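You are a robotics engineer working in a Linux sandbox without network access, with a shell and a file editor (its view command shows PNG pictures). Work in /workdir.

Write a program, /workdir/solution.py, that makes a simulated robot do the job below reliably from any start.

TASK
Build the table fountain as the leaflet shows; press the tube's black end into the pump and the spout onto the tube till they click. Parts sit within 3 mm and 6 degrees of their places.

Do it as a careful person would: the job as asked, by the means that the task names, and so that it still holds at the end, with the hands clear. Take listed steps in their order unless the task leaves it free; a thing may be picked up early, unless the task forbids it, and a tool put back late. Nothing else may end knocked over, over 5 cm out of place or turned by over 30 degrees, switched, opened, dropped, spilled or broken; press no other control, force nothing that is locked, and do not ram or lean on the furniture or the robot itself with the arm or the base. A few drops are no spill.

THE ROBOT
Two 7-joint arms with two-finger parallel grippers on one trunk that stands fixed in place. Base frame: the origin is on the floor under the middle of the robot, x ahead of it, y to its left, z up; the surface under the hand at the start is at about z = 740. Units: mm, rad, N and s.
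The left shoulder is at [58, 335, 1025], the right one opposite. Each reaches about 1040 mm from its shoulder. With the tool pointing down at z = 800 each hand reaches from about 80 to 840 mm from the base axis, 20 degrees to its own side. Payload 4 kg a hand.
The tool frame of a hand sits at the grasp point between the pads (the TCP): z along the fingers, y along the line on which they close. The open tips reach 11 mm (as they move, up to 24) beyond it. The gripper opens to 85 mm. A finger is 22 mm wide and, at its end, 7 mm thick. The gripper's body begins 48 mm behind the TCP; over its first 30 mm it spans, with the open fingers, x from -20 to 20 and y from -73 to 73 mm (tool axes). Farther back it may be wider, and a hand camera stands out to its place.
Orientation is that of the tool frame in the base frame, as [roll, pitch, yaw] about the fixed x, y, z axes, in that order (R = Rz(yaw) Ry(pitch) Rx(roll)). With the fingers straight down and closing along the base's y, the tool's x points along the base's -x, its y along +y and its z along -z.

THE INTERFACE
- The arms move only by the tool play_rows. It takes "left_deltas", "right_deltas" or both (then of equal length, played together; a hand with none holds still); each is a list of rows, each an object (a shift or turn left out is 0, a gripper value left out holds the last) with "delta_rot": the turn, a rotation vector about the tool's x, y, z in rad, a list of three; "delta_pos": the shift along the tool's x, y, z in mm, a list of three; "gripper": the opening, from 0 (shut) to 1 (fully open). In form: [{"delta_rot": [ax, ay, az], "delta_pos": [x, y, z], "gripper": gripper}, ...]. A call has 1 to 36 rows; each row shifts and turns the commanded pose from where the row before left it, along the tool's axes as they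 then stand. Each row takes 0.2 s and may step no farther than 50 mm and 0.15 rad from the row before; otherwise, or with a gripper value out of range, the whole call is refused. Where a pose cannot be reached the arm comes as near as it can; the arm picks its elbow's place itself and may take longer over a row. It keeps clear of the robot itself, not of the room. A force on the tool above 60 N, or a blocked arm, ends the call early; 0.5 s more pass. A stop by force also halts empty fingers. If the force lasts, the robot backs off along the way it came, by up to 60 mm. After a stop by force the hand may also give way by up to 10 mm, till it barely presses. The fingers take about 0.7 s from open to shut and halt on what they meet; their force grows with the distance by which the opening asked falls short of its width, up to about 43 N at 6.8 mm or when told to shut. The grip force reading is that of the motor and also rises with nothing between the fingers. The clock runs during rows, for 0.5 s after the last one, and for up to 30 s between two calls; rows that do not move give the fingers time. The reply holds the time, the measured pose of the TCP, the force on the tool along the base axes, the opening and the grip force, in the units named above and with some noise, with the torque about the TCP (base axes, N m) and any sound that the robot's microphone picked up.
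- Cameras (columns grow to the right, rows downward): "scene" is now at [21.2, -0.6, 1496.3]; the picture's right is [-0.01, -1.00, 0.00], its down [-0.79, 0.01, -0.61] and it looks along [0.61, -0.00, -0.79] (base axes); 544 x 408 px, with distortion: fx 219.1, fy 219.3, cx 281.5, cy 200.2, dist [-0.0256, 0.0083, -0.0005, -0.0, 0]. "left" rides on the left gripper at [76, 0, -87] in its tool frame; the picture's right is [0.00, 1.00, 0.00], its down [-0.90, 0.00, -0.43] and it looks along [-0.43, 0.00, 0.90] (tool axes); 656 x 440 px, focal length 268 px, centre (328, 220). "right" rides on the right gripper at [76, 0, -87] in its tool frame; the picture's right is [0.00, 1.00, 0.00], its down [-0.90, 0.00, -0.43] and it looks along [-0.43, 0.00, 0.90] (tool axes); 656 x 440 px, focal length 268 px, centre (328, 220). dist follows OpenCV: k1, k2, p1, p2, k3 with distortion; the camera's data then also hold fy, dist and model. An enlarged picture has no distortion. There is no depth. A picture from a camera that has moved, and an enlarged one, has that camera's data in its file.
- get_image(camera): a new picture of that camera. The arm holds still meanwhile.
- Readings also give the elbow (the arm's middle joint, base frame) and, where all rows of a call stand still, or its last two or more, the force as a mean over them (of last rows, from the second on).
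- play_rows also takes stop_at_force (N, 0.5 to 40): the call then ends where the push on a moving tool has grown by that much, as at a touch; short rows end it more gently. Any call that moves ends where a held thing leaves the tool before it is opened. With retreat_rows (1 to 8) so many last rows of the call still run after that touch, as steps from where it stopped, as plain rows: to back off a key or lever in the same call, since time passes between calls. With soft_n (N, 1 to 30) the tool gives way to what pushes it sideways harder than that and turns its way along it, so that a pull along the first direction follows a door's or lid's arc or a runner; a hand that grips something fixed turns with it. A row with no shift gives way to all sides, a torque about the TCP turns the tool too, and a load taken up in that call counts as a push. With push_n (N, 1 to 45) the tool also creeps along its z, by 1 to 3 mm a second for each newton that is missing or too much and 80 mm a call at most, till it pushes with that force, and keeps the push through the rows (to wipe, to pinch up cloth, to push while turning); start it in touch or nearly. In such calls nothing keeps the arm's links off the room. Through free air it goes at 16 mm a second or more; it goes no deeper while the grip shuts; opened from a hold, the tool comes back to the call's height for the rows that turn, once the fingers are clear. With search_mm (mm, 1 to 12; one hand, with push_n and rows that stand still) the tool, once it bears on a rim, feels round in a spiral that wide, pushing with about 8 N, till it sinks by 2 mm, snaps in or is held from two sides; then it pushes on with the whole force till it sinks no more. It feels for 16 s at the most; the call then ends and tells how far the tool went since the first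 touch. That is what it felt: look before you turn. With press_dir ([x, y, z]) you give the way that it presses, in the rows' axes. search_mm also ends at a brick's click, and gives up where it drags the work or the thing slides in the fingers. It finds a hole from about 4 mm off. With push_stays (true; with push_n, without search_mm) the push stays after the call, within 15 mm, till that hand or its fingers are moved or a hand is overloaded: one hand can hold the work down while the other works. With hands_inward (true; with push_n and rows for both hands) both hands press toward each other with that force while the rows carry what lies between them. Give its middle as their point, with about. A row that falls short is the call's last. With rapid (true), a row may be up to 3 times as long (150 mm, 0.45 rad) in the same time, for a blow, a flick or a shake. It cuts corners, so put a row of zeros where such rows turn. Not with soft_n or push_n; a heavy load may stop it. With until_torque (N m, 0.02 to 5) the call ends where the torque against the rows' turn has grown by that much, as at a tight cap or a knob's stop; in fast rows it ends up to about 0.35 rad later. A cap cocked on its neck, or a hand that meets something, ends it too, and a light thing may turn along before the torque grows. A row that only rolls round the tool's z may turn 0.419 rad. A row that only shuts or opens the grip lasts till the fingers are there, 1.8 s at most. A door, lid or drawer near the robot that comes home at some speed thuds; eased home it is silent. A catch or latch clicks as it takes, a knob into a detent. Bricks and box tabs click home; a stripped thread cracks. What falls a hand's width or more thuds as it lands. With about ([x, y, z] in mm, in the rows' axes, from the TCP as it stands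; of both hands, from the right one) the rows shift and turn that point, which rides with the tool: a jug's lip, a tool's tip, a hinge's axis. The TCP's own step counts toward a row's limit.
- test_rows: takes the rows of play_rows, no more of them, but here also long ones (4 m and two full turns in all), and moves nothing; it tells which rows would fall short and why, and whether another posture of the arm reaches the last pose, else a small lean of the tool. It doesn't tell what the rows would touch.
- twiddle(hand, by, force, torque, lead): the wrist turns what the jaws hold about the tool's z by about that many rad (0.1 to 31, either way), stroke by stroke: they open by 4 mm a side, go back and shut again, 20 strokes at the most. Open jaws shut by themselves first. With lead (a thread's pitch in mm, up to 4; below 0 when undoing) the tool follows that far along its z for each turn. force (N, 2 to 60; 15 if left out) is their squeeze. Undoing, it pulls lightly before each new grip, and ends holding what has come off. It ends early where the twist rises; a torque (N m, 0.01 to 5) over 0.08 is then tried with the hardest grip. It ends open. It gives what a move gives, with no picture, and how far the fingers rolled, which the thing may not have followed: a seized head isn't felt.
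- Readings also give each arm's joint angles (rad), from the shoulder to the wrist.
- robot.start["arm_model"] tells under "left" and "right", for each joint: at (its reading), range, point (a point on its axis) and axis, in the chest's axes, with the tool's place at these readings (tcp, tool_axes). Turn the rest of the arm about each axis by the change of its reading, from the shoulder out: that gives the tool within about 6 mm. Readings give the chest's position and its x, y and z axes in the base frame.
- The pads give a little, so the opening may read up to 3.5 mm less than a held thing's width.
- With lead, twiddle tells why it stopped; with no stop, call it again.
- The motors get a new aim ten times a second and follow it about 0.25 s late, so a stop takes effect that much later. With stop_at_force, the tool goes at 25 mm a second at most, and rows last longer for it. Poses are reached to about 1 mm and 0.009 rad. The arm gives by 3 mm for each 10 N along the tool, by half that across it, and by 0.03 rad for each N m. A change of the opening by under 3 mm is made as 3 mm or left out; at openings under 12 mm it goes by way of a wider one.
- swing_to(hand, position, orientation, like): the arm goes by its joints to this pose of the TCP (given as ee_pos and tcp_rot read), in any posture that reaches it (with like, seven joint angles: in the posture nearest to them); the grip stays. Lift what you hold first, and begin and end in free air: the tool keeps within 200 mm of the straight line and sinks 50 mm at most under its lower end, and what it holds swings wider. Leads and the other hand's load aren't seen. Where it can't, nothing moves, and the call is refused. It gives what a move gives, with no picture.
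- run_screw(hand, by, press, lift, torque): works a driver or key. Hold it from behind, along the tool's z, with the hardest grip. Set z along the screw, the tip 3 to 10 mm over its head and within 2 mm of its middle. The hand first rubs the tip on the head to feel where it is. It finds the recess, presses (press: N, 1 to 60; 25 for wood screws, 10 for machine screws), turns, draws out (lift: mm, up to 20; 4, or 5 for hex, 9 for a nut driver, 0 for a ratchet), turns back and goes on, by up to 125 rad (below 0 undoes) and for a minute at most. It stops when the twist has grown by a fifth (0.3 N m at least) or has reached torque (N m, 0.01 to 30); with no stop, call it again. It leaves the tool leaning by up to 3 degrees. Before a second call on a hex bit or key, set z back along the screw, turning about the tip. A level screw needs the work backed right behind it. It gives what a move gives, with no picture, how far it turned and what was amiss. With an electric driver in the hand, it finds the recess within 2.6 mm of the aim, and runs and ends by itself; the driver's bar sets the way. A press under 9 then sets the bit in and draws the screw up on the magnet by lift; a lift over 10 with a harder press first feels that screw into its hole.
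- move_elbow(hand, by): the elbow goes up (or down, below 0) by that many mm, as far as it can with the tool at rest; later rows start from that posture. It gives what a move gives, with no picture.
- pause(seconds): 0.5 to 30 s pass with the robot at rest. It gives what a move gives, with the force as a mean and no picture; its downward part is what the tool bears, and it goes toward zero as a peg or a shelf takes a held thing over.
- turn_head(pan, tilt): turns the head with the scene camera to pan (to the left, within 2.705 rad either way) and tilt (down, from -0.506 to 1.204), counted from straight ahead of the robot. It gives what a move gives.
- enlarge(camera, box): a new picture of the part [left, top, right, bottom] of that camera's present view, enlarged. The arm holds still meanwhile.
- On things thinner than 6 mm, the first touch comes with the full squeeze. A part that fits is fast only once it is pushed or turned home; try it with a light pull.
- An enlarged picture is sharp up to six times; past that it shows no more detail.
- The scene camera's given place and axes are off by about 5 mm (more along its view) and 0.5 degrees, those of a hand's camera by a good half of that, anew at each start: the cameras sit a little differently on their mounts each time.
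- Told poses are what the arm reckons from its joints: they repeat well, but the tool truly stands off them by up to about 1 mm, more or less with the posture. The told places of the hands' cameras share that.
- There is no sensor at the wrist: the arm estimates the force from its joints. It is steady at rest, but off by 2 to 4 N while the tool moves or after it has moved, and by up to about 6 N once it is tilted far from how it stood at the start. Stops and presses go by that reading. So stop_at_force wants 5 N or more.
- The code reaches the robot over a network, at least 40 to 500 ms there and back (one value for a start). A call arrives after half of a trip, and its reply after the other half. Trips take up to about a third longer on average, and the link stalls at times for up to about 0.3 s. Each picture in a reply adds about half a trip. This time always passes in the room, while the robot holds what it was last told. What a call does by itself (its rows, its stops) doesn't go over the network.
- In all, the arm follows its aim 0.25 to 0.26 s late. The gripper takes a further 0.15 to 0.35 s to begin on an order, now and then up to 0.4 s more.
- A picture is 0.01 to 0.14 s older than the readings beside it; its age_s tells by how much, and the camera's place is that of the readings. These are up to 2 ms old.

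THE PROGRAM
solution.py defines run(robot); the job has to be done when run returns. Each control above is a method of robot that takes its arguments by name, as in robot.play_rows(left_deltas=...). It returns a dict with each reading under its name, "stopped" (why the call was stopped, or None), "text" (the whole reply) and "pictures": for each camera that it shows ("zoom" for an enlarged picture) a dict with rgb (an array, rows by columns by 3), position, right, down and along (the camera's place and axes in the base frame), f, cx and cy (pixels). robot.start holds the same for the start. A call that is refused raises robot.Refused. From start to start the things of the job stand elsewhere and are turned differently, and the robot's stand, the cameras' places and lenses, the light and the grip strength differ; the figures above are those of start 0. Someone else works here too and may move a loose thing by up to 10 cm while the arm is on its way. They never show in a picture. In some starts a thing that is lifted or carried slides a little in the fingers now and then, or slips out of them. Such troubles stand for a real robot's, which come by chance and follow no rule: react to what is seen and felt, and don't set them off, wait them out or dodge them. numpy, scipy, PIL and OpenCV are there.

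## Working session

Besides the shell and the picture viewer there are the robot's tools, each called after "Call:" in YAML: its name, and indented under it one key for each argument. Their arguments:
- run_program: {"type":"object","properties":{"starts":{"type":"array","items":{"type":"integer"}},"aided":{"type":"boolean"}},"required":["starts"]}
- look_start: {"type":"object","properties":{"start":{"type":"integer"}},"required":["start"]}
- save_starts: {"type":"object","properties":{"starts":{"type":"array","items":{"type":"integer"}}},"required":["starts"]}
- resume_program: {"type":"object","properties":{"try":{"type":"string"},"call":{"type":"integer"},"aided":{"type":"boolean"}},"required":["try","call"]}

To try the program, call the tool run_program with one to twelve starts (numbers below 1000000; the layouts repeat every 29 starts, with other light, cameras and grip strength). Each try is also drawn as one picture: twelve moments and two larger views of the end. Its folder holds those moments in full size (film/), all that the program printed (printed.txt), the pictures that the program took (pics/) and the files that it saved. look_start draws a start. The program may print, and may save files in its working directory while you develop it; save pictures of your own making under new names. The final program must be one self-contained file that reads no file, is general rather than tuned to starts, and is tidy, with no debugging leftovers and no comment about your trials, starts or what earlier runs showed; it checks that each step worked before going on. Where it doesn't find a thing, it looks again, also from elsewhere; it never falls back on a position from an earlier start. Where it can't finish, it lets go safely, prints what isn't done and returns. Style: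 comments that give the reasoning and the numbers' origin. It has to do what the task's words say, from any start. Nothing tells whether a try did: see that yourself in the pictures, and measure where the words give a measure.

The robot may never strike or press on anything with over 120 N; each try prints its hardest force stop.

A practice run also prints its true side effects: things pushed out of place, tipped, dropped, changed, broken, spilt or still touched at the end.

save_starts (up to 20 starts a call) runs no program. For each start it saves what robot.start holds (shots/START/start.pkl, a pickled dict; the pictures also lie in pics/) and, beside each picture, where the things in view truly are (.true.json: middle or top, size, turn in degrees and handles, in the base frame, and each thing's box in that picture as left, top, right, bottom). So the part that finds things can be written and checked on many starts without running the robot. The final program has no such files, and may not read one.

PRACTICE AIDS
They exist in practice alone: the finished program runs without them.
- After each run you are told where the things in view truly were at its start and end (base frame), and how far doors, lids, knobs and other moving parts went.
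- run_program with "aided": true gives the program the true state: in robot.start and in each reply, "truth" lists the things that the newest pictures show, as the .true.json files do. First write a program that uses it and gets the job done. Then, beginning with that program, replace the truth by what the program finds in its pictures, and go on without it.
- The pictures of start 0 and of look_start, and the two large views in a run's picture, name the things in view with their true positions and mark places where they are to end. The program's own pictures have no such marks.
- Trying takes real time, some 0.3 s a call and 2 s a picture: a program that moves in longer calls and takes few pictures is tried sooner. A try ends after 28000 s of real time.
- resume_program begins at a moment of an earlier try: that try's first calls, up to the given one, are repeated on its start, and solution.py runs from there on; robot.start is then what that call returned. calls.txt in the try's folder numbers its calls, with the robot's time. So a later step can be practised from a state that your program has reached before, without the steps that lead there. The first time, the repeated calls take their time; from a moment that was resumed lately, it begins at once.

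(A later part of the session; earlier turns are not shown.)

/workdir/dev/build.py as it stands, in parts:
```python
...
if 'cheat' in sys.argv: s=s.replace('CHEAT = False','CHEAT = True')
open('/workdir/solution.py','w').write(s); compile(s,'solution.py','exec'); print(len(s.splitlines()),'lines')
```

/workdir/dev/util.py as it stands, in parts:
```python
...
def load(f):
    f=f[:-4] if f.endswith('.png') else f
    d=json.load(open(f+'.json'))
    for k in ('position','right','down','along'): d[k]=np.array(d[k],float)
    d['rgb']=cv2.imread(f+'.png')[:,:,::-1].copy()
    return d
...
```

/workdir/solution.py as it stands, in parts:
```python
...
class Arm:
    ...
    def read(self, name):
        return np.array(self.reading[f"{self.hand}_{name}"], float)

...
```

```bash
cd /workdir; grep -v "  find " runs/010_start0/log.txt | cut -c1-190 | head -120; tail -5 runs/010_start1/log.txt | cut -c1-250
```

```text
    l go [ 420.  480. 1120.] [15. 30.] err [0.2 0.2 0.2] F [-1.4  0.2  0.7] w 85.2 t 7.9
    r go [ 420. -480. 1120.] [-15.  30.] err [0.1 0.3 1.1] F [ 0.6 -1.   0.1] w 85.2 t 14.6
    l go [646.3  45.  979.4] [-26.  25.] err [2.  0.4 0.3] F [-2.4  1.2  0.2] w 85.2 t 19.2
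  sight#0 basin score 0.91 share 1.00 [677.28  18.78 759.  ] dz 4.7 TRUE [680.0, 20.0] z [740.0, 790.0] tilt 0
    l go [683.   16.3 864.7] [-26.  45.] err [-0.5  0.4 -0.6] F [-2.4  1.  -0.9] w 85.2 t 21.6
  sight#1 basin score 0.84 share 1.00 [676.23  18.88 759.  ] dz 2.8 TRUE [680.0, 20.0] z [740.0, 790.0] tilt 0
  CHEATED
    l go [681.   53.2 829.4] [-91.  25.] err [-0.  -0.3 -0.2] F [-2.7 -0.1  0.9] w 85.2 t 25.6
  sight#2 basin score 0.81 share 1.00 [678.31  21.71 759.  ] dz 2.8 TRUE [680.0, 20.0] z [740.0, 790.0] tilt 0
    l go [621.2  50.2 843.9] [-26.   8.] err [0.8 0.4 0.9] F [-0.4  1.2  0. ] w 85.2 t 28.3
  sight#3 basin score 0.80 share 1.00 [678.96  18.67 759.  ] dz 2.9 TRUE [680.0, 20.0] z [740.0, 790.0] tilt 0
    l go [652.9  -1.9 829.4] [39. 25.] err [-1.2  0.1 -1.3] F [-1.5  1.5 -0.4] w 85.2 t 31.0
  sight#4 basin score 0.77 share 1.00 [679.99  17.36 759.  ] dz 3.2 TRUE [680.0, 20.0] z [740.0, 790.0] tilt 0
  mount [ 0.37 -0.81  1.89] [ 0.51  0.1  -0.49] ring [680.58  20.01] TRUE [680.0, 20.0] z [740.0, 790.0] tilt 0 
 [[ 2.02 -5.22  2.38 -0.75  1.56]
 [-0.33  0.22 -0.58 -0.81  1.53]
 [ 0.02 -0.11 -0.02  0.01  0.03]
 [ 1.88 -1.01  1.38  1.18  1.86]]
    l go [ 420.  480. 1120.] [15. 30.] err [ 0.6 -0.9  2.7] F [-0.6 -1.8  0.6] w 85.2 t 36.7
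    r go [647.5  13.5 977.9] [31. 25.] err [-1.7  0.2 -1.1] F [-0.5 -0.5  0.6] w 85.2 t 40.8
  sight#5 basin score 0.97 share 1.00 [677.36  19.28 759.  ] dz -4.6 TRUE [680.0, 20.0] z [740.0, 790.0] tilt 0
    r go [683.2  23.2 863.3] [31. 45.] err [-0.3  2.1  0.1] F [-0.5 -0.6  0.7] w 85.2 t 43.1
  sight#6 basin score 0.75 share 1.00 [679.21  19.35 759.  ] dz -5.9 TRUE [680.0, 20.0] z [740.0, 790.0] tilt 0
    r go [652.2  38.2 827.9] [-34.  25.] err [ 0.6 -1.7 -0.5] F [ 1.7 -1.6  0.5] w 85.2 t 45.8
  sight#7 basin score 0.69 share 1.00 [676.99  21.99 759.  ] dz -6.4 TRUE [680.0, 20.0] z [740.0, 790.0] tilt 0
  CHEATED
    r go [624.8 -12.3 842.4] [31.  8.] err [-0.2  0.9 -0.2] F [ 0.2 -0.2 -0.2] w 85.2 t 48.6
  sight#8 basin score 0.76 share 1.00 [676.56  19.1  759.  ] dz -4.7 TRUE [680.0, 20.0] z [740.0, 790.0] tilt 0
  CHEATED
    r go [682.9 -12.8 827.9] [96. 25.] err [ 0.3  0.3 -0.1] F [ 0.1 -1.5  0.6] w 85.2 t 51.4
  sight#9 basin score 0.77 share 1.00 [680.06  18.08 759.  ] dz -5.4 TRUE [680.0, 20.0] z [740.0, 790.0] tilt 0
  mount [-0.19 -0.33 -1.84] [-0.32  0.59 -0.06] ring [680.62  19.29] TRUE [680.0, 20.0] z [740.0, 790.0] tilt 0 
 [[ 1.37  1.08  0.8  -3.2  -0.02]
 [ 0.34  0.46  1.1  -2.76  0.85]
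 [ 0.02  0.02  0.01 -0.02 -0.  ]
 [-1.77 -4.27  1.77  1.99 -4.18]]
    TEXT ['right hand out of reach, approached as far as the arm can: row 7 (row 7: joint 4 at its end (1 is at the shoulder); short by 19.0 mm and 0.0 rad)']
    TEXT ['right hand out of reach, approached as far as the arm can: row 15 (row 15: joint 4 at its end (1 is at the shoulder); short by 5.0 mm and 0.07 rad)']
    TEXT ['right hand out of reach, approached as far as the arm can: row 2 (row 2: joint 4 at its end (1 is at the shoulder); short by 6.0 mm and 0.122 rad)']
    r go [ 420. -480. 1120.] [-375.   30.] err [277.2 569.1 -54.8] F [ 0.7 -0.6 -0.4] w 85.2 t 59.6
    swung [-0.44 -0.18  0.04  1.91 -0.13  0.9   0.27] 65.1
== pump 0
  plan left az -23 tilt 30 place -27 slack 20 clear 30 cost 1.8
    l go [465.6 160.1 829.3] [-23.  30.] err [-0.7 -0.1 -1.2] F [-1.5  0.2  0.6] w 64.4 t 70.4
  sight#10 pump score 0.87 share 0.88 [469.18 156.04 782.  ] dz -1.2 TRUE [470.0, 156.0] z [740.0, 782.0] tilt 0
    l go [462.7 158.8 829.3] [-23.  30.] err [0.1 0.4 0.1] F [-0.9 -0.6  0.6] w 64.4 t 71.3
    l go [462.7 158.8 779.3] [-23.  30.] err [0.2 0.3 0.2] F [-0.7  0.4  1.7] w 64.4 t 73.9
    grip 0 42.8 42.8 F [-0.6  0.3  1.6]
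  sight#11 pump score 0.76 share 0.81 [469.16 155.72 782.  ] dz -0.6 TRUE [470.0, 156.0] z [740.0, 782.0] tilt 0
  held [-13.42   0.54  37.98] change [-0.02 -0.32  0.  ] tcp [462.7 159.3 779.6]
    l go [ 462.7  158.8 1080. ] [-23.  30.] err [-1.9 -1.1  0.3] F [ 0.3 -0.2 -0.8] w 42.8 t 78.0
    l go [601.2 -19.3 853.6] [-27.  30.] err [ 1.4 -1.5  0.1] F [-1.4  0.2 -0.6] w 42.8 t 80.9
  sight#12 basin score 0.89 share 0.93 [678.69  20.82 759.  ] dz 1.0 TRUE [680.0, 20.0] z [740.0, 790.0] tilt 0
    l go [665.5 107.5 853.6] [-27.  30.] err [-0.6 -0.6  0.8] F [-0.5  1.6 -2.7] w 42.8 t 83.2
  sight#13 basin score 0.90 share 1.00 [680.68  18.81 759.  ] dz 1.7 TRUE [680.0, 20.0] z [740.0, 790.0] tilt 0
  mouth [679.55  19.96 760.28] [ 3.87 -1.96  0.55 -0.   -3.87  1.96 -0.64  0.01  0.64] TRUE [680.0, 20.0] z [740.0, 790.0] tilt 0
  sight#14 pump score 0.74 share 0.79 [670.88 102.91 856.81] dz -1.0 TRUE [672.0, 103.0] z [814.0, 856.0] tilt 0
  held [-13.67   1.    37.83] change [-0.46 -0.28  0.  ] tcp [664.9 106.9 854.4]
    l go [673.7  24.  807.9] [-27.  30.] err [ 0.2  0.9 -0.3] F [ 0.1  0.6 -0.8] w 42.8 t 85.8
    l go [673.7  24.  807.9] [-27.  30.] err [ 0.3 -0.2  0.5] F [ 0.5  0.  -0.5] w 42.8 t 86.6
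    l go [673.7  24.  807.9] [-27.  30.] err [ 0.3 -0.1  0.2] F [ 0.5  0.1 -0.4] w 42.8 t 87.4
    TEXT ["stopped in row 4 (left hand): the force on the tool changed by as much as was asked; the commanded pose now lies on the row's line, as far along as th"]
    l go [673.7  24.  776.6] [-27.  30.] err [-0.2 -0.2 12.2] F [-1.8 -0.1  1. ] w 42.8 t 89.2
  seat 0.2
    grip 64 64.0 0.1 F [-1.5 -0.1  0.6]
    l go [ 633.4   44.3 1080. ] [-27.  30.] err [-0.8  0.  -0.1] F [-1.5  0.5  0.9] w 64.0 t 92.7
== tube 0
    l go [ 420.  480. 1120.] [15. 30.] err [-1.2 -0.7  0. ] F [-2.5  0.2 -0.3] w 64.0 t 96.1
  plan left az -3 tilt 55 place -27 slack 20 clear 30 cost 2.5
    l go [742.  300.3 993. ] [-3. 55.] err [ 0.1  0.7 -3.1] F [-2.5 -0.3 -0.6] w 30.0 t 100.4
    l go [742.  300.3 993. ] [-3. 55.] err [0.1 0.4 0.1] F [-1.1  2.3  0.8] w 30.0 t 101.2
  sight#15 tube score 0.89 share 0.79 [746.73 297.91 948.  ] dz -1.1 TRUE [748.0, 299.0] z [746.0, 948.0] tilt 0
    l go [740.7 298.2 993. ] [-3. 55.] err [ 0.3 -0.1 -0.1] F [-1.2 -0.2  0. ] w 30.0 t 102.1
    l go [740.7 298.2 894.8] [-3. 55.] err [-0.8  0.3  0.3] F [-1.4  0.5 -0.1] w 30.0 t 106.6
    grip 0 9.6 43.3 F [-1.5  0.6 -0.2]
  sight#16 tube score 0.87 share 1.00 [747.57 298.08 948.  ] dz 0.4 TRUE [748.0, 299.0] z [746.0, 948.0] tilt 0
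  held [-117.45    0.37   91.98] change [ 0.84  0.16 -0.  ] tcp [740.2 298.7 895. ]
    l go [ 740.7  298.2 1080. ] [-3. 55.] err [-1.  -0.  -0.3] F [-0.6  0.2  0. ] w 9.6 t 109.7
    l go [538.5   9.9 965. ] [-27.  55.] err [ 0.5  0.1 -0.1] F [-2.2  0.7 -0.3] w 9.6 t 112.7
  sight#17 pump score 0.80 share 0.96 [677.78  21.45 791.  ] dz -6.7 TRUE [680.0, 21.0] z [749.0, 791.0] tilt 0
    l go [604.8 140.4 965. ] [-27.  55.] err [-0.3 -0.5  0.7] F [-2.1  1.  -0.2] w 9.6 t 114.2
  sight#18 pump score 0.91 share 1.00 [680.96  21.34 791.  ] dz -4.6 TRUE [680.0, 21.0] z [749.0, 791.0] tilt 0
  mouth [680.44  21.02 788.83] [ 3.59 -1.39  2.05 -0.22 -3.59  1.39 -1.89 -0.17 -1.08] TRUE [680.0, 21.0] z [749.0, 791.0] tilt 0
  sight#19 tube score 0.85 share 1.00 [ 611.21  137.3  1018.75] dz 0.3 TRUE [612.0, 137.0] z [817.0, 1019.0] tilt 0
  held [-118.09   -1.07   91.05] change [-0.34  1.79 -0.  ] tcp [604.5 139.9 965.7]
    l go [673.8  23.2 945.8] [-27.  55.] err [ 0.9 -0.1 -0.3] F [-1.2  1.1 -1.1] w 9.6 t 116.2
    l go [673.8  23.2 945.8] [-27.  55.] err [-0.   0.4 -0.2] F [-1.   0.6 -2. ] w 9.6 t 116.9
  foot pic TRUE [681.0, 20.0] z [797.0, 999.0] tilt 0 TRUE [680.0, 21.0] z [749.0, 791.0] tilt 0
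    TEXT ["stopped in row 3 (left hand): the force on the tool changed by as much as was asked; the commanded pose now lies on the row's line, as far along as th"]
    l go [673.8  23.2 916. ] [-27.  55.] err [-0.4  0.5 13.6] F [-1.   1.1  0.6] w 9.6 t 118.7
  seat 1.6
    l go [673.4  23.7 927.6] [-27.  55.] err [0.1 0.1 1.9] F [-1.2  1.3  2.9] w 9.6 t 119.5
    l go [673.5  23.8 927.5] [-27.  55.] err [ 0.1 -0.6  1.8] F [-2.8  1.1  5.2] w 9.6 t 120.3
    l go [673.6  23.2 927.3] [-27.  55.] err [ 0.1 -0.2  1.9] F [-3.1  1.5  8.3] w 9.6 t 121.0
    l go [673.7  23.  927.2] [-27.  55.] err [0.  0.6 1.9] F [-5.6  2.3 11.6] w 9.6 t 121.8
    l go [673.7  23.6 927.1] [-27.  55.] err [ 0.2 -0.1  1.9] F [-5.8  2.4 13.9] w 9.6 t 122.6
    l go [673.9  23.5 927. ] [-27.  55.] err [ 0.5 -0.3  2. ] F [-6.   2.7 14.7] w 9.6 t 123.3
    TEXT ['heard: snap']
    l go [674.4  23.2 927. ] [-27.  55.] err [-0.2 -0.2  1. ] F [-3.3  3.  14.5] w 9.6 t 124.1
    l go [674.2  23.  940. ] [-27.  56.] err [ -0.1   0.5 -11.8] F [-0.7 -0.3  0.3] w 9.6 t 124.8
    grip 30 30.0 0.1 F [-0.3  1.3 -0.8]
    l go [ 633.5   44.5 1080. ] [-27.  55.] err [ 0.6 -0.5 -0.4] F [-1.   0.9  0.2] w 30.0 t 129.3
== cover 0
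    l go [ 420.  480. 1120.] [15. 30.] err [ 0.  -1.2  0.8] F [-1.2  0.7 -0.2] w 30.0 t 133.7
  plan left az -11 tilt 52 place -27 slack 20 clear 30 cost 2.2
    l go [641.2 218.2 867.4] [-11.  52.] err [-1.2  0.9 -0.6] F [ 0.2  0.4 -1.1] w 50.8 t 139.0
  sight#20 cover score 0.98 share 1.00 [650.44 215.23 808.  ] dz 0.6 TRUE [652.0, 216.0] z [740.0, 808.0] tilt 0
    l go [639.6 217.4 867.4] [-11.  52.] err [ 0.1 -0.6 -1.1] F [-0.8  0.2 -1.9] w 50.8 t 140.6
    l go [639.6 217.4 867.4] [-11.  52.] err [-0.6  0.3  1. ] F [-0.9  0.8 -0.9] w 50.8 t 141.4
    l go [639.6 217.4 867.4] [-11.  52.] err [0.5 0.3 0.3] F [-1.1  0.1 -1.1] w 50.8 t 142.2
    l go [639.6 217.4 817.4] [-11.  52.] err [-0.5  0.3 -0.7] F [0.8 1.9 0.3] w 50.8 t 144.7
    grip 0 28.8 43.2 F [-0.5 -0.3  0.7]
  sight#21 cover score 0.93 share 0.94 [650.72 215.03 808.  ] dz 2.3 TRUE [651.0, 215.0] z [740.0, 808.0] tilt 0
  held [-53.85   0.14  56.92] change [ 0.28 -0.2  -0.  ] tcp [639.4 217.5 817.5]
    l go [ 639.6  217.4 1080. ] [-11.  52.] err [-0.2  0.3 -0.2] F [-0.4 -0.6 -2.2] w 28.8 t 148.8
    l go [ 579.7   10.1 1083.5] [-27.  52.] err [-0.  -1.  -0.6] F [-1.9 -0.3 -1.9] w 28.8 t 150.8
  sight#22 tube score 0.88 share 0.97 [680.87  22.48 981.  ] dz -6.1 TRUE [680.0, 21.0] z [779.0, 981.0] tilt 0
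    l go [ 628.4  106.1 1083.5] [-27.  52.] err [ 0.4 -0.4  0. ] F [-0.9  0.3 -1.5] w 28.8 t 152.2
  sight#23 tube score 0.91 share 1.00 [680.78  20.69 981.  ] dz -6.7 TRUE [680.0, 21.0] z [779.0, 981.0] tilt 0
  mouth [679.65  22.2  983.67] [ 0.67 -0.8   0.36 -0.49 -0.67  0.8  -0.57 -0.55  1.34] TRUE [680.0, 21.0] z [779.0, 981.0] tilt 0
  sight#3 basin score 0.71 share 0.47 [632.37  74.49 759.  ] dz -2.0 TRUE [630.0, 70.0] z [740.0, 790.0] tilt 0
  CHEATED
    TEXT ['left hand out of reach, approached as far as the arm can: row 7 (row 7: joint 7 at its end (1 is at the shoulder); short by 6.0 mm and 0.105 rad)']
    l go [605.6  48.7 829.4] [41. 25.] err [-13.7  18.6   5. ] F [0.5 0.6 0.3] w 85.1 t 36.5
TROUBLE the left arm fell 24 mm short
```

View /workdir/runs/010_start0/film.png

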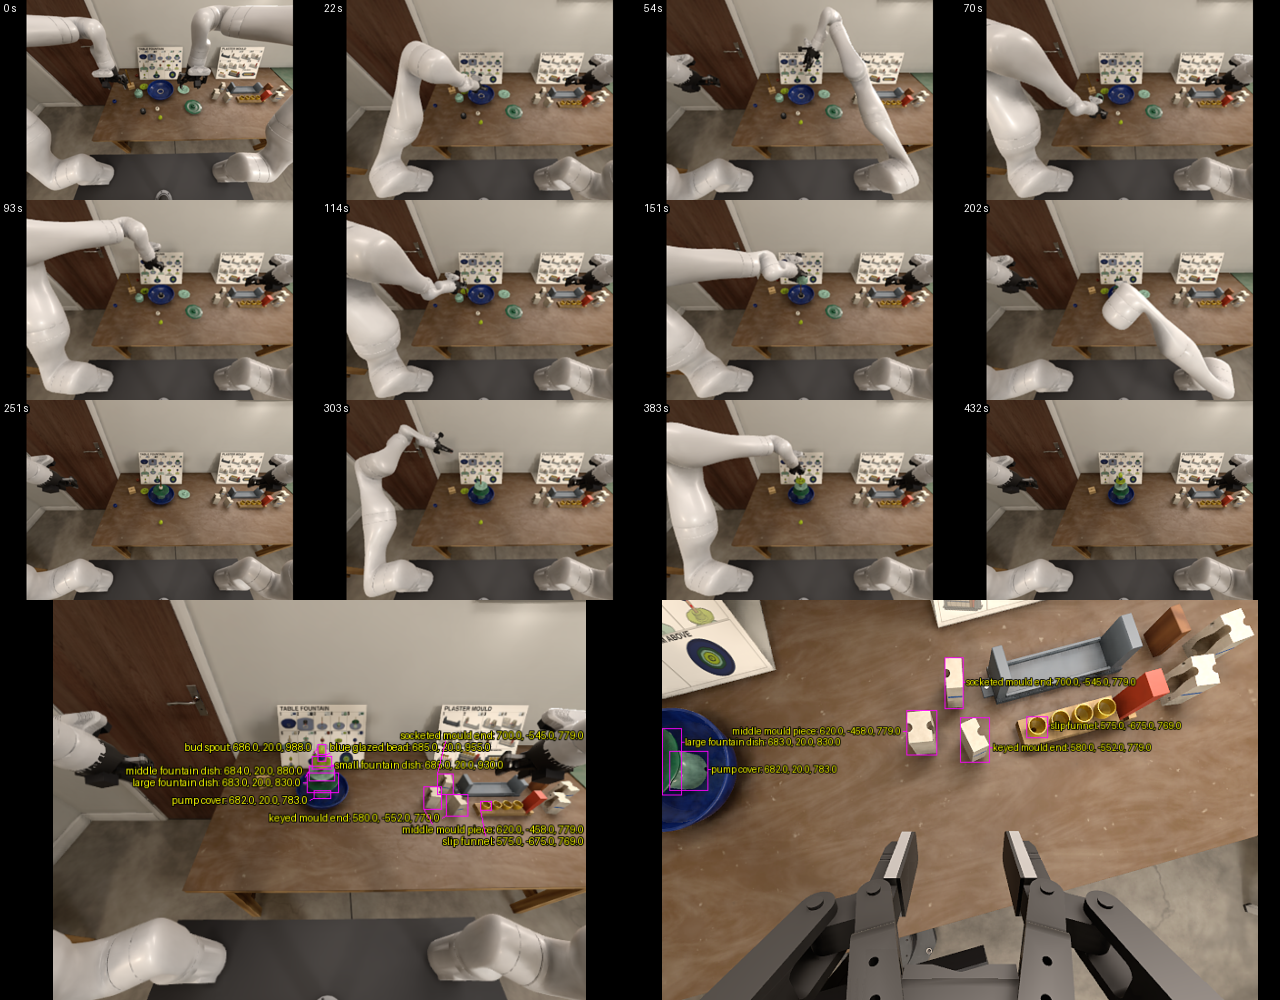

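```bash
cd /workdir && for s in 0 5; do grep -E "==|mouth|held|seat|TROUBLE|CHEAT|swung|snap|reach|find (tube|pump)" runs/010_start$s/log.txt | grep -v "find" | cut -c1-200 | sed -n '14,200p'; done; grep -A28 "== spout" runs/010_start0/log.txt | tail -8 | cut -c1-200; tail -22 runs/010_start0/log.txt | cut -c1-900
```

```text
  held [-117.45    0.37   91.98] change [ 0.84  0.16 -0.  ] tcp [740.2 298.7 895. ]
  mouth [680.44  21.02 788.83] [ 3.59 -1.39  2.05 -0.22 -3.59  1.39 -1.89 -0.17 -1.08] TRUE [680.0, 21.0] z [749.0, 791.0] tilt 0
  held [-118.09   -1.07   91.05] change [-0.34  1.79 -0.  ] tcp [604.5 139.9 965.7]
  seat 1.6
    TEXT ['heard: snap']
== cover 0
  held [-53.85   0.14  56.92] change [ 0.28 -0.2  -0.  ] tcp [639.4 217.5 817.5]
  mouth [679.65  22.2  983.67] [ 0.67 -0.8   0.36 -0.49 -0.67  0.8  -0.57 -0.55  1.34] TRUE [680.0, 21.0] z [779.0, 981.0] tilt 0
  held [-54.38  -0.52  56.24] change [-0.47  0.97  0.  ] tcp [ 628.8  105.7 1083.5]
  seat 0.0
== large dish 0
  held [-21.31   0.1   29.06] change [-0.88 -0.42  0.  ] tcp [ 500.1 -245.4  774.7]
  CHEATED
  mouth [680.33  21.28 980.49] [ 0.1   0.04  0.08  0.03 -0.1  -0.05 -0.05 -0.45 -0.25] TRUE [680.0, 21.0] z [779.0, 981.0] tilt 0
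  held [-21.12  -1.16  29.3 ] change [0.2  1.28 0.  ] tcp [ 589.7   90.7 1040. ]
  seat -0.1
== white bead 0
  held [-13.06   0.7   25.34] change [-0.2  -0.83  0.  ] tcp [490.9  57.2 765.9]
  mouth [684.09  20.95 981.57] [ 1.27 -0.74  0.75 -0.29 -1.26  0.74 -0.8  -0.32  0.29] TRUE [683.0, 20.0] z [779.0, 982.0] tilt 1
  held [-13.35  -0.24  24.97] change [0.01 1.05 0.  ] tcp [ 644.6   86.7 1031.6]
  seat 0.3
== middle dish 0
    swung [-0.45 -0.17  0.03  1.91 -0.13  0.9   0.28] 250.7
  held [-18.87  -0.06  31.99] change [-0.51 -0.62 -0.  ] tcp [ 696.  -197.4  776. ]
  CHEATED
  mouth [684.53  19.9  982.27] [ 2.41  1.25  1.16 -0.05 -2.4  -1.25 -1.26 -0.63  0.63] TRUE [684.0, 20.0] z [780.0, 982.0] tilt 2
  held [-18.5    0.04  32.37] change [ 0.51  0.18 -0.  ] tcp [ 591.6   40.7 1042.5]
  seat -0.1
== brown bead 0
  held [-13.83   0.31  24.54] change [-1.44 -0.81  0.  ] tcp [896.1 277.5 765.4]
  CHEATED
  mouth [684.62  21.17 984.41] [-2.74  0.97 -1.88 -0.64  2.74 -0.98  1.61 -0.17  1.71] TRUE [685.0, 20.0] z [780.0, 982.0] tilt 2
  held [-13.81  -0.18  24.57] change [ 0.26  0.42 -0.  ] tcp [ 641.5   87.3 1032.1]
  seat -0.1
== small dish 0
    swung [-0.42 -0.17  0.05  1.91 -0.13  0.9   0.27] 328.2
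  held [-15.86   0.37  34.06] change [-0.72 -0.98 -0.  ] tcp [740.  186.3 776.3]
  mouth [686.16  20.94 983.34] [ 1.63 -1.13  0.49 -0.36 -1.63  1.13 -0.68 -0.32  1.17] TRUE [684.0, 21.0] z [780.0, 982.0] tilt 2
  held [-16.28   1.17  33.71] change [-0.85 -0.46  0.  ] tcp [ 657.1   86.6 1042.2]
  seat -0.2
== blue bead 0
    swung [-0.45 -0.17  0.03  1.91 -0.13  0.9   0.28] 363.6
  held [-9.35  0.28 28.39] change [ 0.26 -0.82 -0.  ] tcp [565.1 410.5 768.6]
  CHEATED
  mouth [685.62  21.92 984.89] [-2.83  0.85 -0.74 -0.37  2.84 -0.85  0.44 -0.2   1.95] TRUE [685.0, 21.0] z [780.0, 982.0] tilt 2
  held [-9.51 -0.77 28.27] change [0.29 1.03 0.  ] tcp [ 661.5   77.5 1034.4]
  seat 0.4
== spout 0
  held [-10.29   0.33  29.4 ] change [-0.24 -0.61  0.  ] tcp [406.2  25.1 770. ]
  mouth [686.12  21.15 982.8 ] [ 1.63 -1.07  0.31 -0.23 -1.63  1.07 -0.45 -0.21  0.9 ] TRUE [684.0, 21.0] z [780.0, 982.0] tilt 1
  held [-10.08  -0.23  29.54] change [0.48 0.39 0.  ] tcp [ 662.3   78.6 1035.5]
  seat 2.3
    TEXT ['heard: snap']
  held [-117.93    0.2    89.44] change [0.66 0.31 0.  ] tcp [611.7 139.4 963.9]
  seat 1.6
    TEXT ['heard: snap']
== cover 0
  held [-53.86  -0.57  56.79] change [-0.46  0.49  0.  ] tcp [405.   98.5 817.4]
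  mouth [678.74  21.25 981.27] [-0.04 -0.08 -0.04 -0.52  0.05  0.08  0.01 -0.54  0.14] TRUE [679.0, 21.0] z [779.0, 981.0] tilt 0
  held [-54.16   0.    56.41] change [-0.43 -0.61  0.  ] tcp [ 589.1   66.  1083.2]
  seat -0.4
== large dish 0
  held [-20.47   0.39  29.7 ] change [-0.44 -0.9  -0.  ] tcp [ 509.9 -273.1  774.4]
  mouth [679.8   21.48 980.48] [ 0.43  0.06  0.28 -0.44 -0.42 -0.06 -0.26 -0.49 -0.26] TRUE [680.0, 21.0] z [779.0, 981.0] tilt 0
  held [-20.43  -0.6   29.75] change [-0.02  1.    0.  ] tcp [ 587.7   93.1 1040. ]
  seat -0.1
== white bead 0
    swung [-0.47 -0.18  0.01  1.92 -0.14  0.89  0.29] 227.1
  held [-15.39  -0.38  25.88] change [0.26 0.81 0.  ] tcp [746.1 366.3 768. ]
  mouth [679.81  21.2  980.02] [-0.09  0.18 -0.05 -0.29  0.09 -0.19  0.12 -0.28 -0.49] TRUE [680.0, 21.0] z [779.0, 981.0] tilt 0
  held [-15.33  -1.05  25.96] change [ 0.39  0.56 -0.  ] tcp [ 643.5   86.8 1033.6]
  seat 0.0
== middle dish 0
    swung [-0.43 -0.18  0.04  1.91 -0.13  0.89  0.27] 268.1
  held [-18.3   -0.1   32.07] change [ 0.03 -0.06 -0.  ] tcp [ 752.4 -299.4  775.6]
  mouth [680.39  21.61 981.6 ] [ 0.61  0.26  0.27 -0.35 -0.61 -0.26 -0.32 -0.35  0.3 ] TRUE [680.0, 21.0] z [779.0, 981.0] tilt 0
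  held [-18.22   0.    32.15] change [ 0.15 -0.03  0.  ] tcp [ 590.4   42.  1041.7]
  seat 0.3
== brown bead 0
  held [-14.85  -0.22  24.44] change [ 0.35  0.73 -0.  ] tcp [898.4 292.1 766.2]
  mouth [679.36  21.69 980.81] [-0.71  0.36 -0.46 -0.32  0.71 -0.36  0.47 -0.37 -0.1 ] TRUE [680.0, 21.0] z [779.0, 981.0] tilt 0
  held [-14.94  -1.06  24.3 ] change [0.23 0.82 0.  ] tcp [ 640.3   87.9 1031.9]
  seat 0.2
== small dish 0
    swung [-0.44 -0.17  0.04  1.91 -0.13  0.9   0.27] 347.7
  held [-17.78  -0.38  33.94] change [-0.51  0.02  0.  ] tcp [770.5 225.9 777.4]
  mouth [680.24  21.6  979.8 ] [-0.64  0.49 -0.18 -0.21  0.64 -0.49  0.26 -0.23 -0.6 ] TRUE [680.0, 21.0] z [779.0, 981.0] tilt 0
  held [-17.53  -0.96  34.15] change [0.55 0.37 0.  ] tcp [ 656.5   85.6 1043.2]
  seat 0.3
== blue bead 0
  held [-9.88 -0.68 28.43] change [-0.6   0.57  0.  ] tcp [406.7 229.2 768.9]
  mouth [680.25  21.22 981.39] [ 0.36  0.12  0.06 -0.25 -0.36 -0.12 -0.09 -0.12  0.19] TRUE [680.0, 21.0] z [779.0, 981.0] tilt 0
  held [-10.08  -0.97  28.29] change [-0.36  0.13 -0.  ] tcp [ 623.2   35.8 1035.8]
  seat 0.2
== spout 0
  held [-5.24 -0.3  29.49] change [-0.3  -0.12  0.  ] tcp [639.2 183.9 769.5]
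  mouth [680.33  21.46 980.71] [-0.11  0.09  0.02 -0.18  0.11 -0.09 -0.01 -0.33 -0.14] TRUE [681.0, 21.0] z [779.0, 981.0] tilt 0
  held [-5.31  0.03 29.47] change [-0.21 -0.26  0.  ] tcp [ 678.5   70.8 1036.4]
  seat 1.6
    TEXT ['heard: snap']
    swung [-0.45 -0.18  0.03  1.91 -0.13  0.89  0.28] 461.6
    l go [ 678.3   24.9 1020.8] [-27.  35.] err [-0.2 -0.2  0.4] F [-1.3  1.1 -1.6] w 31.2 t 416.4
    TEXT ["stopped in row 4 (left hand): the force on the tool changed by as much as was asked; the commanded pose now lies on the row's line, as far along as th"]
    l go [678.3  24.9 987. ] [-27.  35.] err [ 0.  -0.4 14.3] F [-1.1 -0.1  1.7] w 31.2 t 418.2
  seat 2.3
    l go [678.3  24.5 999.3] [-27.  35.] err [0.  0.6 1.9] F [-1.8  0.1  3.8] w 31.2 t 419.0
    l go [678.3  25.1 999.2] [-27.  35.] err [-0.1 -1.   1.7] F [-1.8 -0.6  4.5] w 31.2 t 419.8
    l go [678.2  24.1 998.9] [-27.  35.] err [0.  0.1 1.8] F [-2.3 -0.8  6.1] w 31.2 t 420.6
    l go [678.2  24.2 998.7] [-27.  35.] err [ 0.8 -0.3  2.1] F [-3.9  0.   8.7] w 31.2 t 421.3
  sight#59 spout score 0.73 share 1.00 [ 670.05   74.67 1042.52] dz -8.5 TRUE [671.0, 75.0] z [1006.0, 1043.0] tilt 0
  held [-10.08  -0.23  29.54] change [0.48 0.39 0.  ] tcp [ 662.3   78.6 1035.5]
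    l go [ 678.3   24.9 1020.8] [-27.  35.] err [ 0.8 -0.2  0.2] F [-0.8  0.3  1.6] w 31.2 t 415.6
    l go [ 678.3   24.9 1020.8] [-27.  35.] err [-0.2 -0.2  0.4] F [-1.3  1.1 -1.6] w 31.2 t 416.4
    TEXT ["stopped in row 4 (left hand): the force on the tool changed by as much as was asked; the commanded pose now lies on the row's line, as far along as th"]
    l go [678.3  24.9 987. ] [-27.  35.] err [ 0.  -0.4 14.3] F [-1.1 -0.1  1.7] w 31.2 t 418.2
  seat 2.3
    l go [678.3  24.5 999.3] [-27.  35.] err [0.  0.6 1.9] F [-1.8  0.1  3.8] w 31.2 t 419.0
    l go [678.3  25.1 999.2] [-27.  35.] err [-0.1 -1.   1.7] F [-1.8 -0.6  4.5] w 31.2 t 419.8
    l go [678.2  24.1 998.9] [-27.  35.] err [0.  0.1 1.8] F [-2.3 -0.8  6.1] w 31.2 t 420.6
    l go [678.2  24.2 998.7] [-27.  35.] err [ 0.8 -0.3  2.1] F [-3.9  0.   8.7] w 31.2 t 421.3
    l go [679.   23.9 998.8] [-27.  36.] err [-0.2 -0.3  1.8] F [-4.   0.3 10.8] w 31.2 t 422.1
    l go [678.8  23.6 998.6] [-27.  36.] err [-0.1 -0.2  1.9] F [-3.9  0.6 11.4] w 31.2 t 422.9
    l go [678.7  23.4 998.5] [-27.  36.] err [0.1 0.4 1.5] F [-4.  -0.6 12.3] w 31.2 t 423.6
    TEXT ['heard: snap']
    l go [678.8  23.8 998. ] [-27.  36.] err [-0.2 -0.5  1.4] F [-4.   0.6 16.6] w 31.2 t 424.4
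    l go [ 678.6   23.3 1013.4] [-27.  36.] err [ -0.9   1.3 -13.8] F [-1.6 -2.2  1.4] w 31.2 t 425.2
    grip 51 50.8 0.0 F [-1.9  0.1 -0.1]
    l go [ 637.8   45.4 1080. ] [-27.  35.] err [-0.7  0.4  0.3] F [-1.3  0.7  1. ] w 50.8 t 427.9
    l go [ 420.  480. 1120.] [15. 30.] err [-1.4 -1.5 -1.2] F [-1.3 -0.3  1. ] w 50.8 t 431.3
  find block 0.46 [746.67 301.33] TRUE [748.0, 299.0] z [740.0, 774.0] tilt 0
[('pump', 'TRUE [681.0, 20.0] z [749.0, 792.0] tilt 1'), ('tube', 'TRUE [683.0, 20.0] z [779.0, 982.0] tilt 1'), ('cover', 'TRUE [682.0, 20.0] z [749.0, 817.0] tilt 0'), ('large dish', 'TRUE [683.0, 20.0] z [817.0, 843.0] tilt 0'), ('white bead', 'TRUE [684.0, 20.0] z [843.0, 867.0] tilt 0'), ('middle dish', 'TRUE [684.0, 20.0] z [867.0, 893.0] tilt 0'), ('brown bead', 'TRUE [685.0, 20.0] z [893.0, 917.0] tilt 0'), ('small dish', 'TRUE [685.0, 20.0] z [917.0, 943.0] tilt 0'), ('blue bead', 'TRUE [685.0, 20.0] z [943.0, 967.0] tilt 0'), ('spout', 'TRUE [686.0, 20.0] z [969.0, 1007.0] tilt 1')]
```

```bash
cd /workdir && grep -E -A5 "mount" runs/010_start5/log.txt | cut -c1-150; grep -E "sight" runs/010_start5/log.txt | cut -c1-125 | awk '{ $1=""; print }' | sed 's/score//;s/share//;s/TRUE//;s/tilt.*//' | head -64; grep -c CHEAT runs/010_start5/log.txt
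```

```text
  mount [ 0.66  0.74 -7.46] [-0.02  0.29  0.14] ring [679.51  20.71] TRUE [680.0, 20.0] z [740.0, 790.0] tilt 0 
 [[ 0.09  1.41  0.05 -1.52 -0.02]
 [ 0.02 -0.55  0.08  0.41  0.04]
 [ 0.    0.03 -0.   -0.02  0.  ]
 [ 0.19 -0.85 -1.2  -0.99 -0.96]]
    l go [ 420.  480. 1120.] [15. 30.] err [-0.8 -1.3 -0.1] F [-1.7 -2.3 -1.9] w 85.1 t 38.7
--
  mount [-2.11  1.42  0.11] [ 0.18  0.14 -0.04] ring [679.9   20.77] TRUE [680.0, 20.0] z [740.0, 790.0] tilt 0 
 [[ 0.16 -0.34 -0.19  0.46 -0.09]
 [ 0.43 -0.58  0.05  0.21 -0.12]
 [ 0.01 -0.   -0.    0.    0.  ]
 [ 1.1   0.59 -0.04  0.    0.14]]
    TEXT ['right hand out of reach, approached as far as the arm can: row 7 (row 7: joint 4 at its end (1 is at the shoulder); short by 8.0 mm and 0.0
 basin  0.96  1.00 [680.3 20.67 759. ] dz -6.7  [680.0, 20.0] z [740.0, 790.0] 
 basin  0.74  1.00 [682.46 19.61 759. ] dz -6.7  [680.0, 20.0] z [740.0, 790.0] 
 basin  0.66  1.00 [680.08 19.11 759. ] dz -8.2  [680.0, 20.0] z [740.0, 790.0] 
 basin  0.64  1.00 [679.73 21.44 759. ] dz -8.4  [680.0, 20.0] z [740.0, 790.0] 
 basin  0.59  1.00 [680.33 22.11 759. ] dz -8.0  [680.0, 20.0] z [740.0, 790.0] 
 basin  0.97  1.00 [680.51 21.66 759. ] dz 2.8  [680.0, 20.0] z [740.0, 790.0] 
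 basin  0.89  1.00 [680.25 22.28 759. ] dz 2.2  [680.0, 20.0] z [740.0, 790.0] 
 basin  0.94  1.00 [681.68 20.69 759. ] dz 0.9  [680.0, 20.0] z [740.0, 790.0] 
 basin  0.95  1.00 [680.75 22.27 759. ] dz 0.4  [680.0, 20.0] z [740.0, 790.0] 
 basin  0.92  1.00 [678.86 22.15 759. ] dz 1.1  [680.0, 20.0] z [740.0, 790.0] 
 pump  0.84  0.79 [541.29 239.35 782. ] dz -3.1  [542.0, 239.0] z [740.0, 782.0] 
 pump  0.71  0.94 [541.34 239.37 782. ] dz -3.0  [542.0, 239.0] z [740.0, 782.0] 
 basin  0.94  0.97 [679.36 20.29 759. ] dz -1.3  [680.0, 20.0] z [740.0, 790.0] 
 basin  0.95  1.00 [679.23 21.34 759. ] dz -0.9  [680.0, 20.0] z [740.0, 790.0] 
 pump  0.67  0.93 [671.67 104.13 855.7 ] dz -3.5  [672.0, 103.0] z [813.0, 855.0] 
 tube  0.87  0.76 [675.6 257.32 948. ] dz 18.0  [677.0, 256.0] z [746.0, 948.0] 
 tube  0.83  0.99 [675.43 257.92 948. ] dz -2.3  [677.0, 258.0] z [746.0, 948.0] 
 pump  0.90  0.96 [678.91 21.15 791. ] dz -7.8  [680.0, 21.0] z [749.0, 791.0] 
 pump  0.93  1.00 [678.34 21.47 791. ] dz -7.9  [680.0, 21.0] z [749.0, 791.0] 
 tube  0.87  1.00 [ 616.36 136.78 1017.99] dz -2.8  [618.0, 136.0] z [816.0, 1018.0] 
 cover  0.99  1.00 [413.79 106.15 808. ] dz -1.3  [414.0, 106.0] z [740.0, 808.0] 
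 cover  0.97  1.00 [413.33 106.64 808. ] dz 0.2  [414.0, 106.0] z [740.0, 808.0] 
 tube  0.88  1.00 [678.89 21.36 981. ] dz -8.7  [679.0, 21.0] z [779.0, 981.0] 
 tube  0.90  1.00 [678.86 21.17 981. ] dz -9.1  [679.0, 21.0] z [779.0, 981.0] 
 cover  0.86  0.96 [ 600.44 66.95 1073.83] dz 0.6  [601.0, 66.0] z [1006.0, 1074.0] 
 large dish  0.98  1.00 [ 519.29 -278.35 766. ] dz -0.5  [520.0, -278.0] z [740.0, 766.0] 
 large dish  0.80  1.00 [ 518.85 -279.25 766. ] dz 0.2  [519.0, -279.0] z [740.0, 766.0] 
 tube  0.88  1.00 [679.32 21.15 981. ] dz -7.5  [680.0, 21.0] z [779.0, 981.0] 
 tube  0.89  1.00 [679.63 21.68 981. ] dz -8.2  [680.0, 21.0] z [779.0, 981.0] 
 large dish  0.67  0.96 [ 598.37 94.46 1031.55] dz 1.1  [599.0, 94.0] z [1006.0, 1033.0] 
 white bead  0.71  0.85 [756.56 362.65 764. ] dz 0.3  [757.0, 362.0] z [740.0, 764.0] 
 white bead  0.69  0.83 [756.81 363.46 764. ] dz 0.1  [758.0, 363.0] z [740.0, 764.0] 
 tube  0.85  1.00 [679.28 21.14 981. ] dz -5.9  [680.0, 21.0] z [779.0, 981.0] 
 tube  0.92  1.00 [679.43 21.72 981. ] dz -5.9  [680.0, 21.0] z [779.0, 981.0] 
 white bead  0.60  0.76 [ 653.74 82.81 1029.51] dz -0.4  [655.0, 82.0] z [1005.0, 1029.0] 
 middle dish  0.99  1.00 [ 762.14 -298.69 766. ] dz -0.3  [762.0, -299.0] z [740.0, 766.0] 
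 middle dish  0.94  1.00 [ 762.17 -298.74 766. ] dz 1.4  [762.0, -299.0] z [740.0, 766.0] 
 tube  0.86  1.00 [680.31 21.82 981. ] dz -5.4  [680.0, 21.0] z [779.0, 981.0] 
 tube  0.91  1.00 [680.97 21.63 981. ] dz -5.4  [680.0, 21.0] z [779.0, 981.0] 
 middle dish  0.87  1.00 [ 599. 46.92 1032.1 ] dz 1.1  [599.0, 46.0] z [1005.0, 1032.0] 
 brown bead  0.96  1.00 [906.45 283.59 764. ] dz -0.8  [907.0, 282.0] z [740.0, 764.0] 
 brown bead  0.89  1.00 [906.81 284.32 764. ] dz -0.6  [908.0, 283.0] z [740.0, 764.0] 
 tube  0.84  1.00 [679.53 21.59 981. ] dz -5.5  [680.0, 21.0] z [779.0, 981.0] 
 tube  0.93  1.00 [679. 21.96 981. ] dz -6.5  [680.0, 21.0] z [779.0, 981.0] 
 brown bead  0.82  0.75 [ 650.9 83.62 1029.75] dz -0.7  [652.0, 83.0] z [1005.0, 1030.0] 
 small dish  0.98  0.89 [779.31 224.95 766. ] dz -0.9  [780.0, 224.0] z [740.0, 766.0] 
 small dish  0.87  0.85 [778.8 224.98 766. ] dz 0.2  [780.0, 224.0] z [740.0, 766.0] 
 tube  0.91  0.78 [680.01 21.31 981. ] dz -5.1  [680.0, 21.0] z [779.0, 981.0] 
 tube  0.91  0.89 [679.88 22.2 981. ] dz -5.5  [680.0, 21.0] z [779.0, 981.0] 
 small dish  0.83  0.88 [ 664.44 82.43 1031.77] dz 0.8  [665.0, 82.0] z [1006.0, 1032.0] 
 blue bead  0.93  1.00 [411.3 236.06 764. ] dz -0.3  [411.0, 235.0] z [740.0, 764.0] 
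 blue bead  0.89  1.00 [410.7 236.64 764. ] dz 1.0  [411.0, 236.0] z [740.0, 764.0] 
 tube  0.77  1.00 [680.15 21.31 981. ] dz -4.4  [680.0, 21.0] z [779.0, 981.0] 
 tube  0.83  0.67 [680.47 21.21 981. ] dz -1.8  [680.0, 21.0] z [779.0, 981.0] 
 blue bead  0.74  1.00 [ 629.69 40.52 1030.84] dz 0.8  [630.0, 40.0] z [1006.0, 1031.0] 
 spout  0.82  0.99 [639.21 178.81 777. ] dz -5.8  [639.0, 178.0] z [740.0, 777.0] 
 spout  0.69  1.00 [638.91 178.69 777. ] dz -2.7  [639.0, 178.0] z [740.0, 777.0] 
 tube  0.78  0.97 [680.35 21.35 981. ] dz -3.7  [681.0, 21.0] z [779.0, 981.0] 
 tube  0.92  1.00 [680.35 21.54 981. ] dz -6.7  [681.0, 21.0] z [779.0, 981.0] 
 spout  0.70  0.76 [ 683.1 68.5 1043.9] dz -13.8  [683.0, 68.0] z [1006.0, 1043.0] 
0
```

```bash
cd /workdir && cat > dev/seen.py <<'E'
import pickle,glob,os,sys
_d=os.getcwd(); os.chdir('/tmp'); exec(open('/workdir/solution.py').read()); os.chdir(_d)
def seen(run):
    out=pickle.load(open(f'/workdir/runs/{run}/seen.pkl','rb'))
    for s in out: s['pic']['rgb']=cv2.imdecode(s['pic']['rgb'],1)
    return out
def tile(items,f,cols=6,w=270):
    ims=[]
    for lab,im in items:
        im=cv2.resize(np.ascontiguousarray(im[:,:,::-1]),(w,w*im.shape[0]//im.shape[1]),interpolation=cv2.INTER_AREA); cv2.putText(im,lab,(2,12),0,0.42,(0,255,255),1); ims.append(im)
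    ims+=[0*ims[0]]*(-len(ims)%cols)
    cv2.imwrite(f,np.vstack([np.hstack(ims[i:i+cols]) for i in range(0,len(ims),cols)]))
E
cat > /tmp/v.py <<'E'
exec(open('/workdir/dev/seen.py').read())
S=seen('010_start5')
idx=[0,2,10,11,12,14,15,16,17,19,20,21,22,24,25,26,29,30,31,34,35,39,40,44,45,49,50,54,55,56,57,59]
it=[(f"{i} {S[i]['name']}",S[i]['pic']['rgb'][:,108:548]) for i in idx]
tile(it,'/tmp/a.png',8,200)
E
python3 /tmp/v.py; grep -n "enlarge" runs/010_start5/calls.txt | sed -n 24,30p | cut -c1-150; ls runs/010_start5/pics | grep zoom.png | sed -n 25,28p
```

```text
68:68 118.2 s enlarge
70:70 120.2 s enlarge
71:71 120.4 s enlarge
76:76 124.7 s enlarge
91:91 140.9 s enlarge
92:92 141.1 s enlarge
94:94 147.8 s enlarge
088_zoom.png
089_zoom.png
095_zoom.png
112_zoom.png
```

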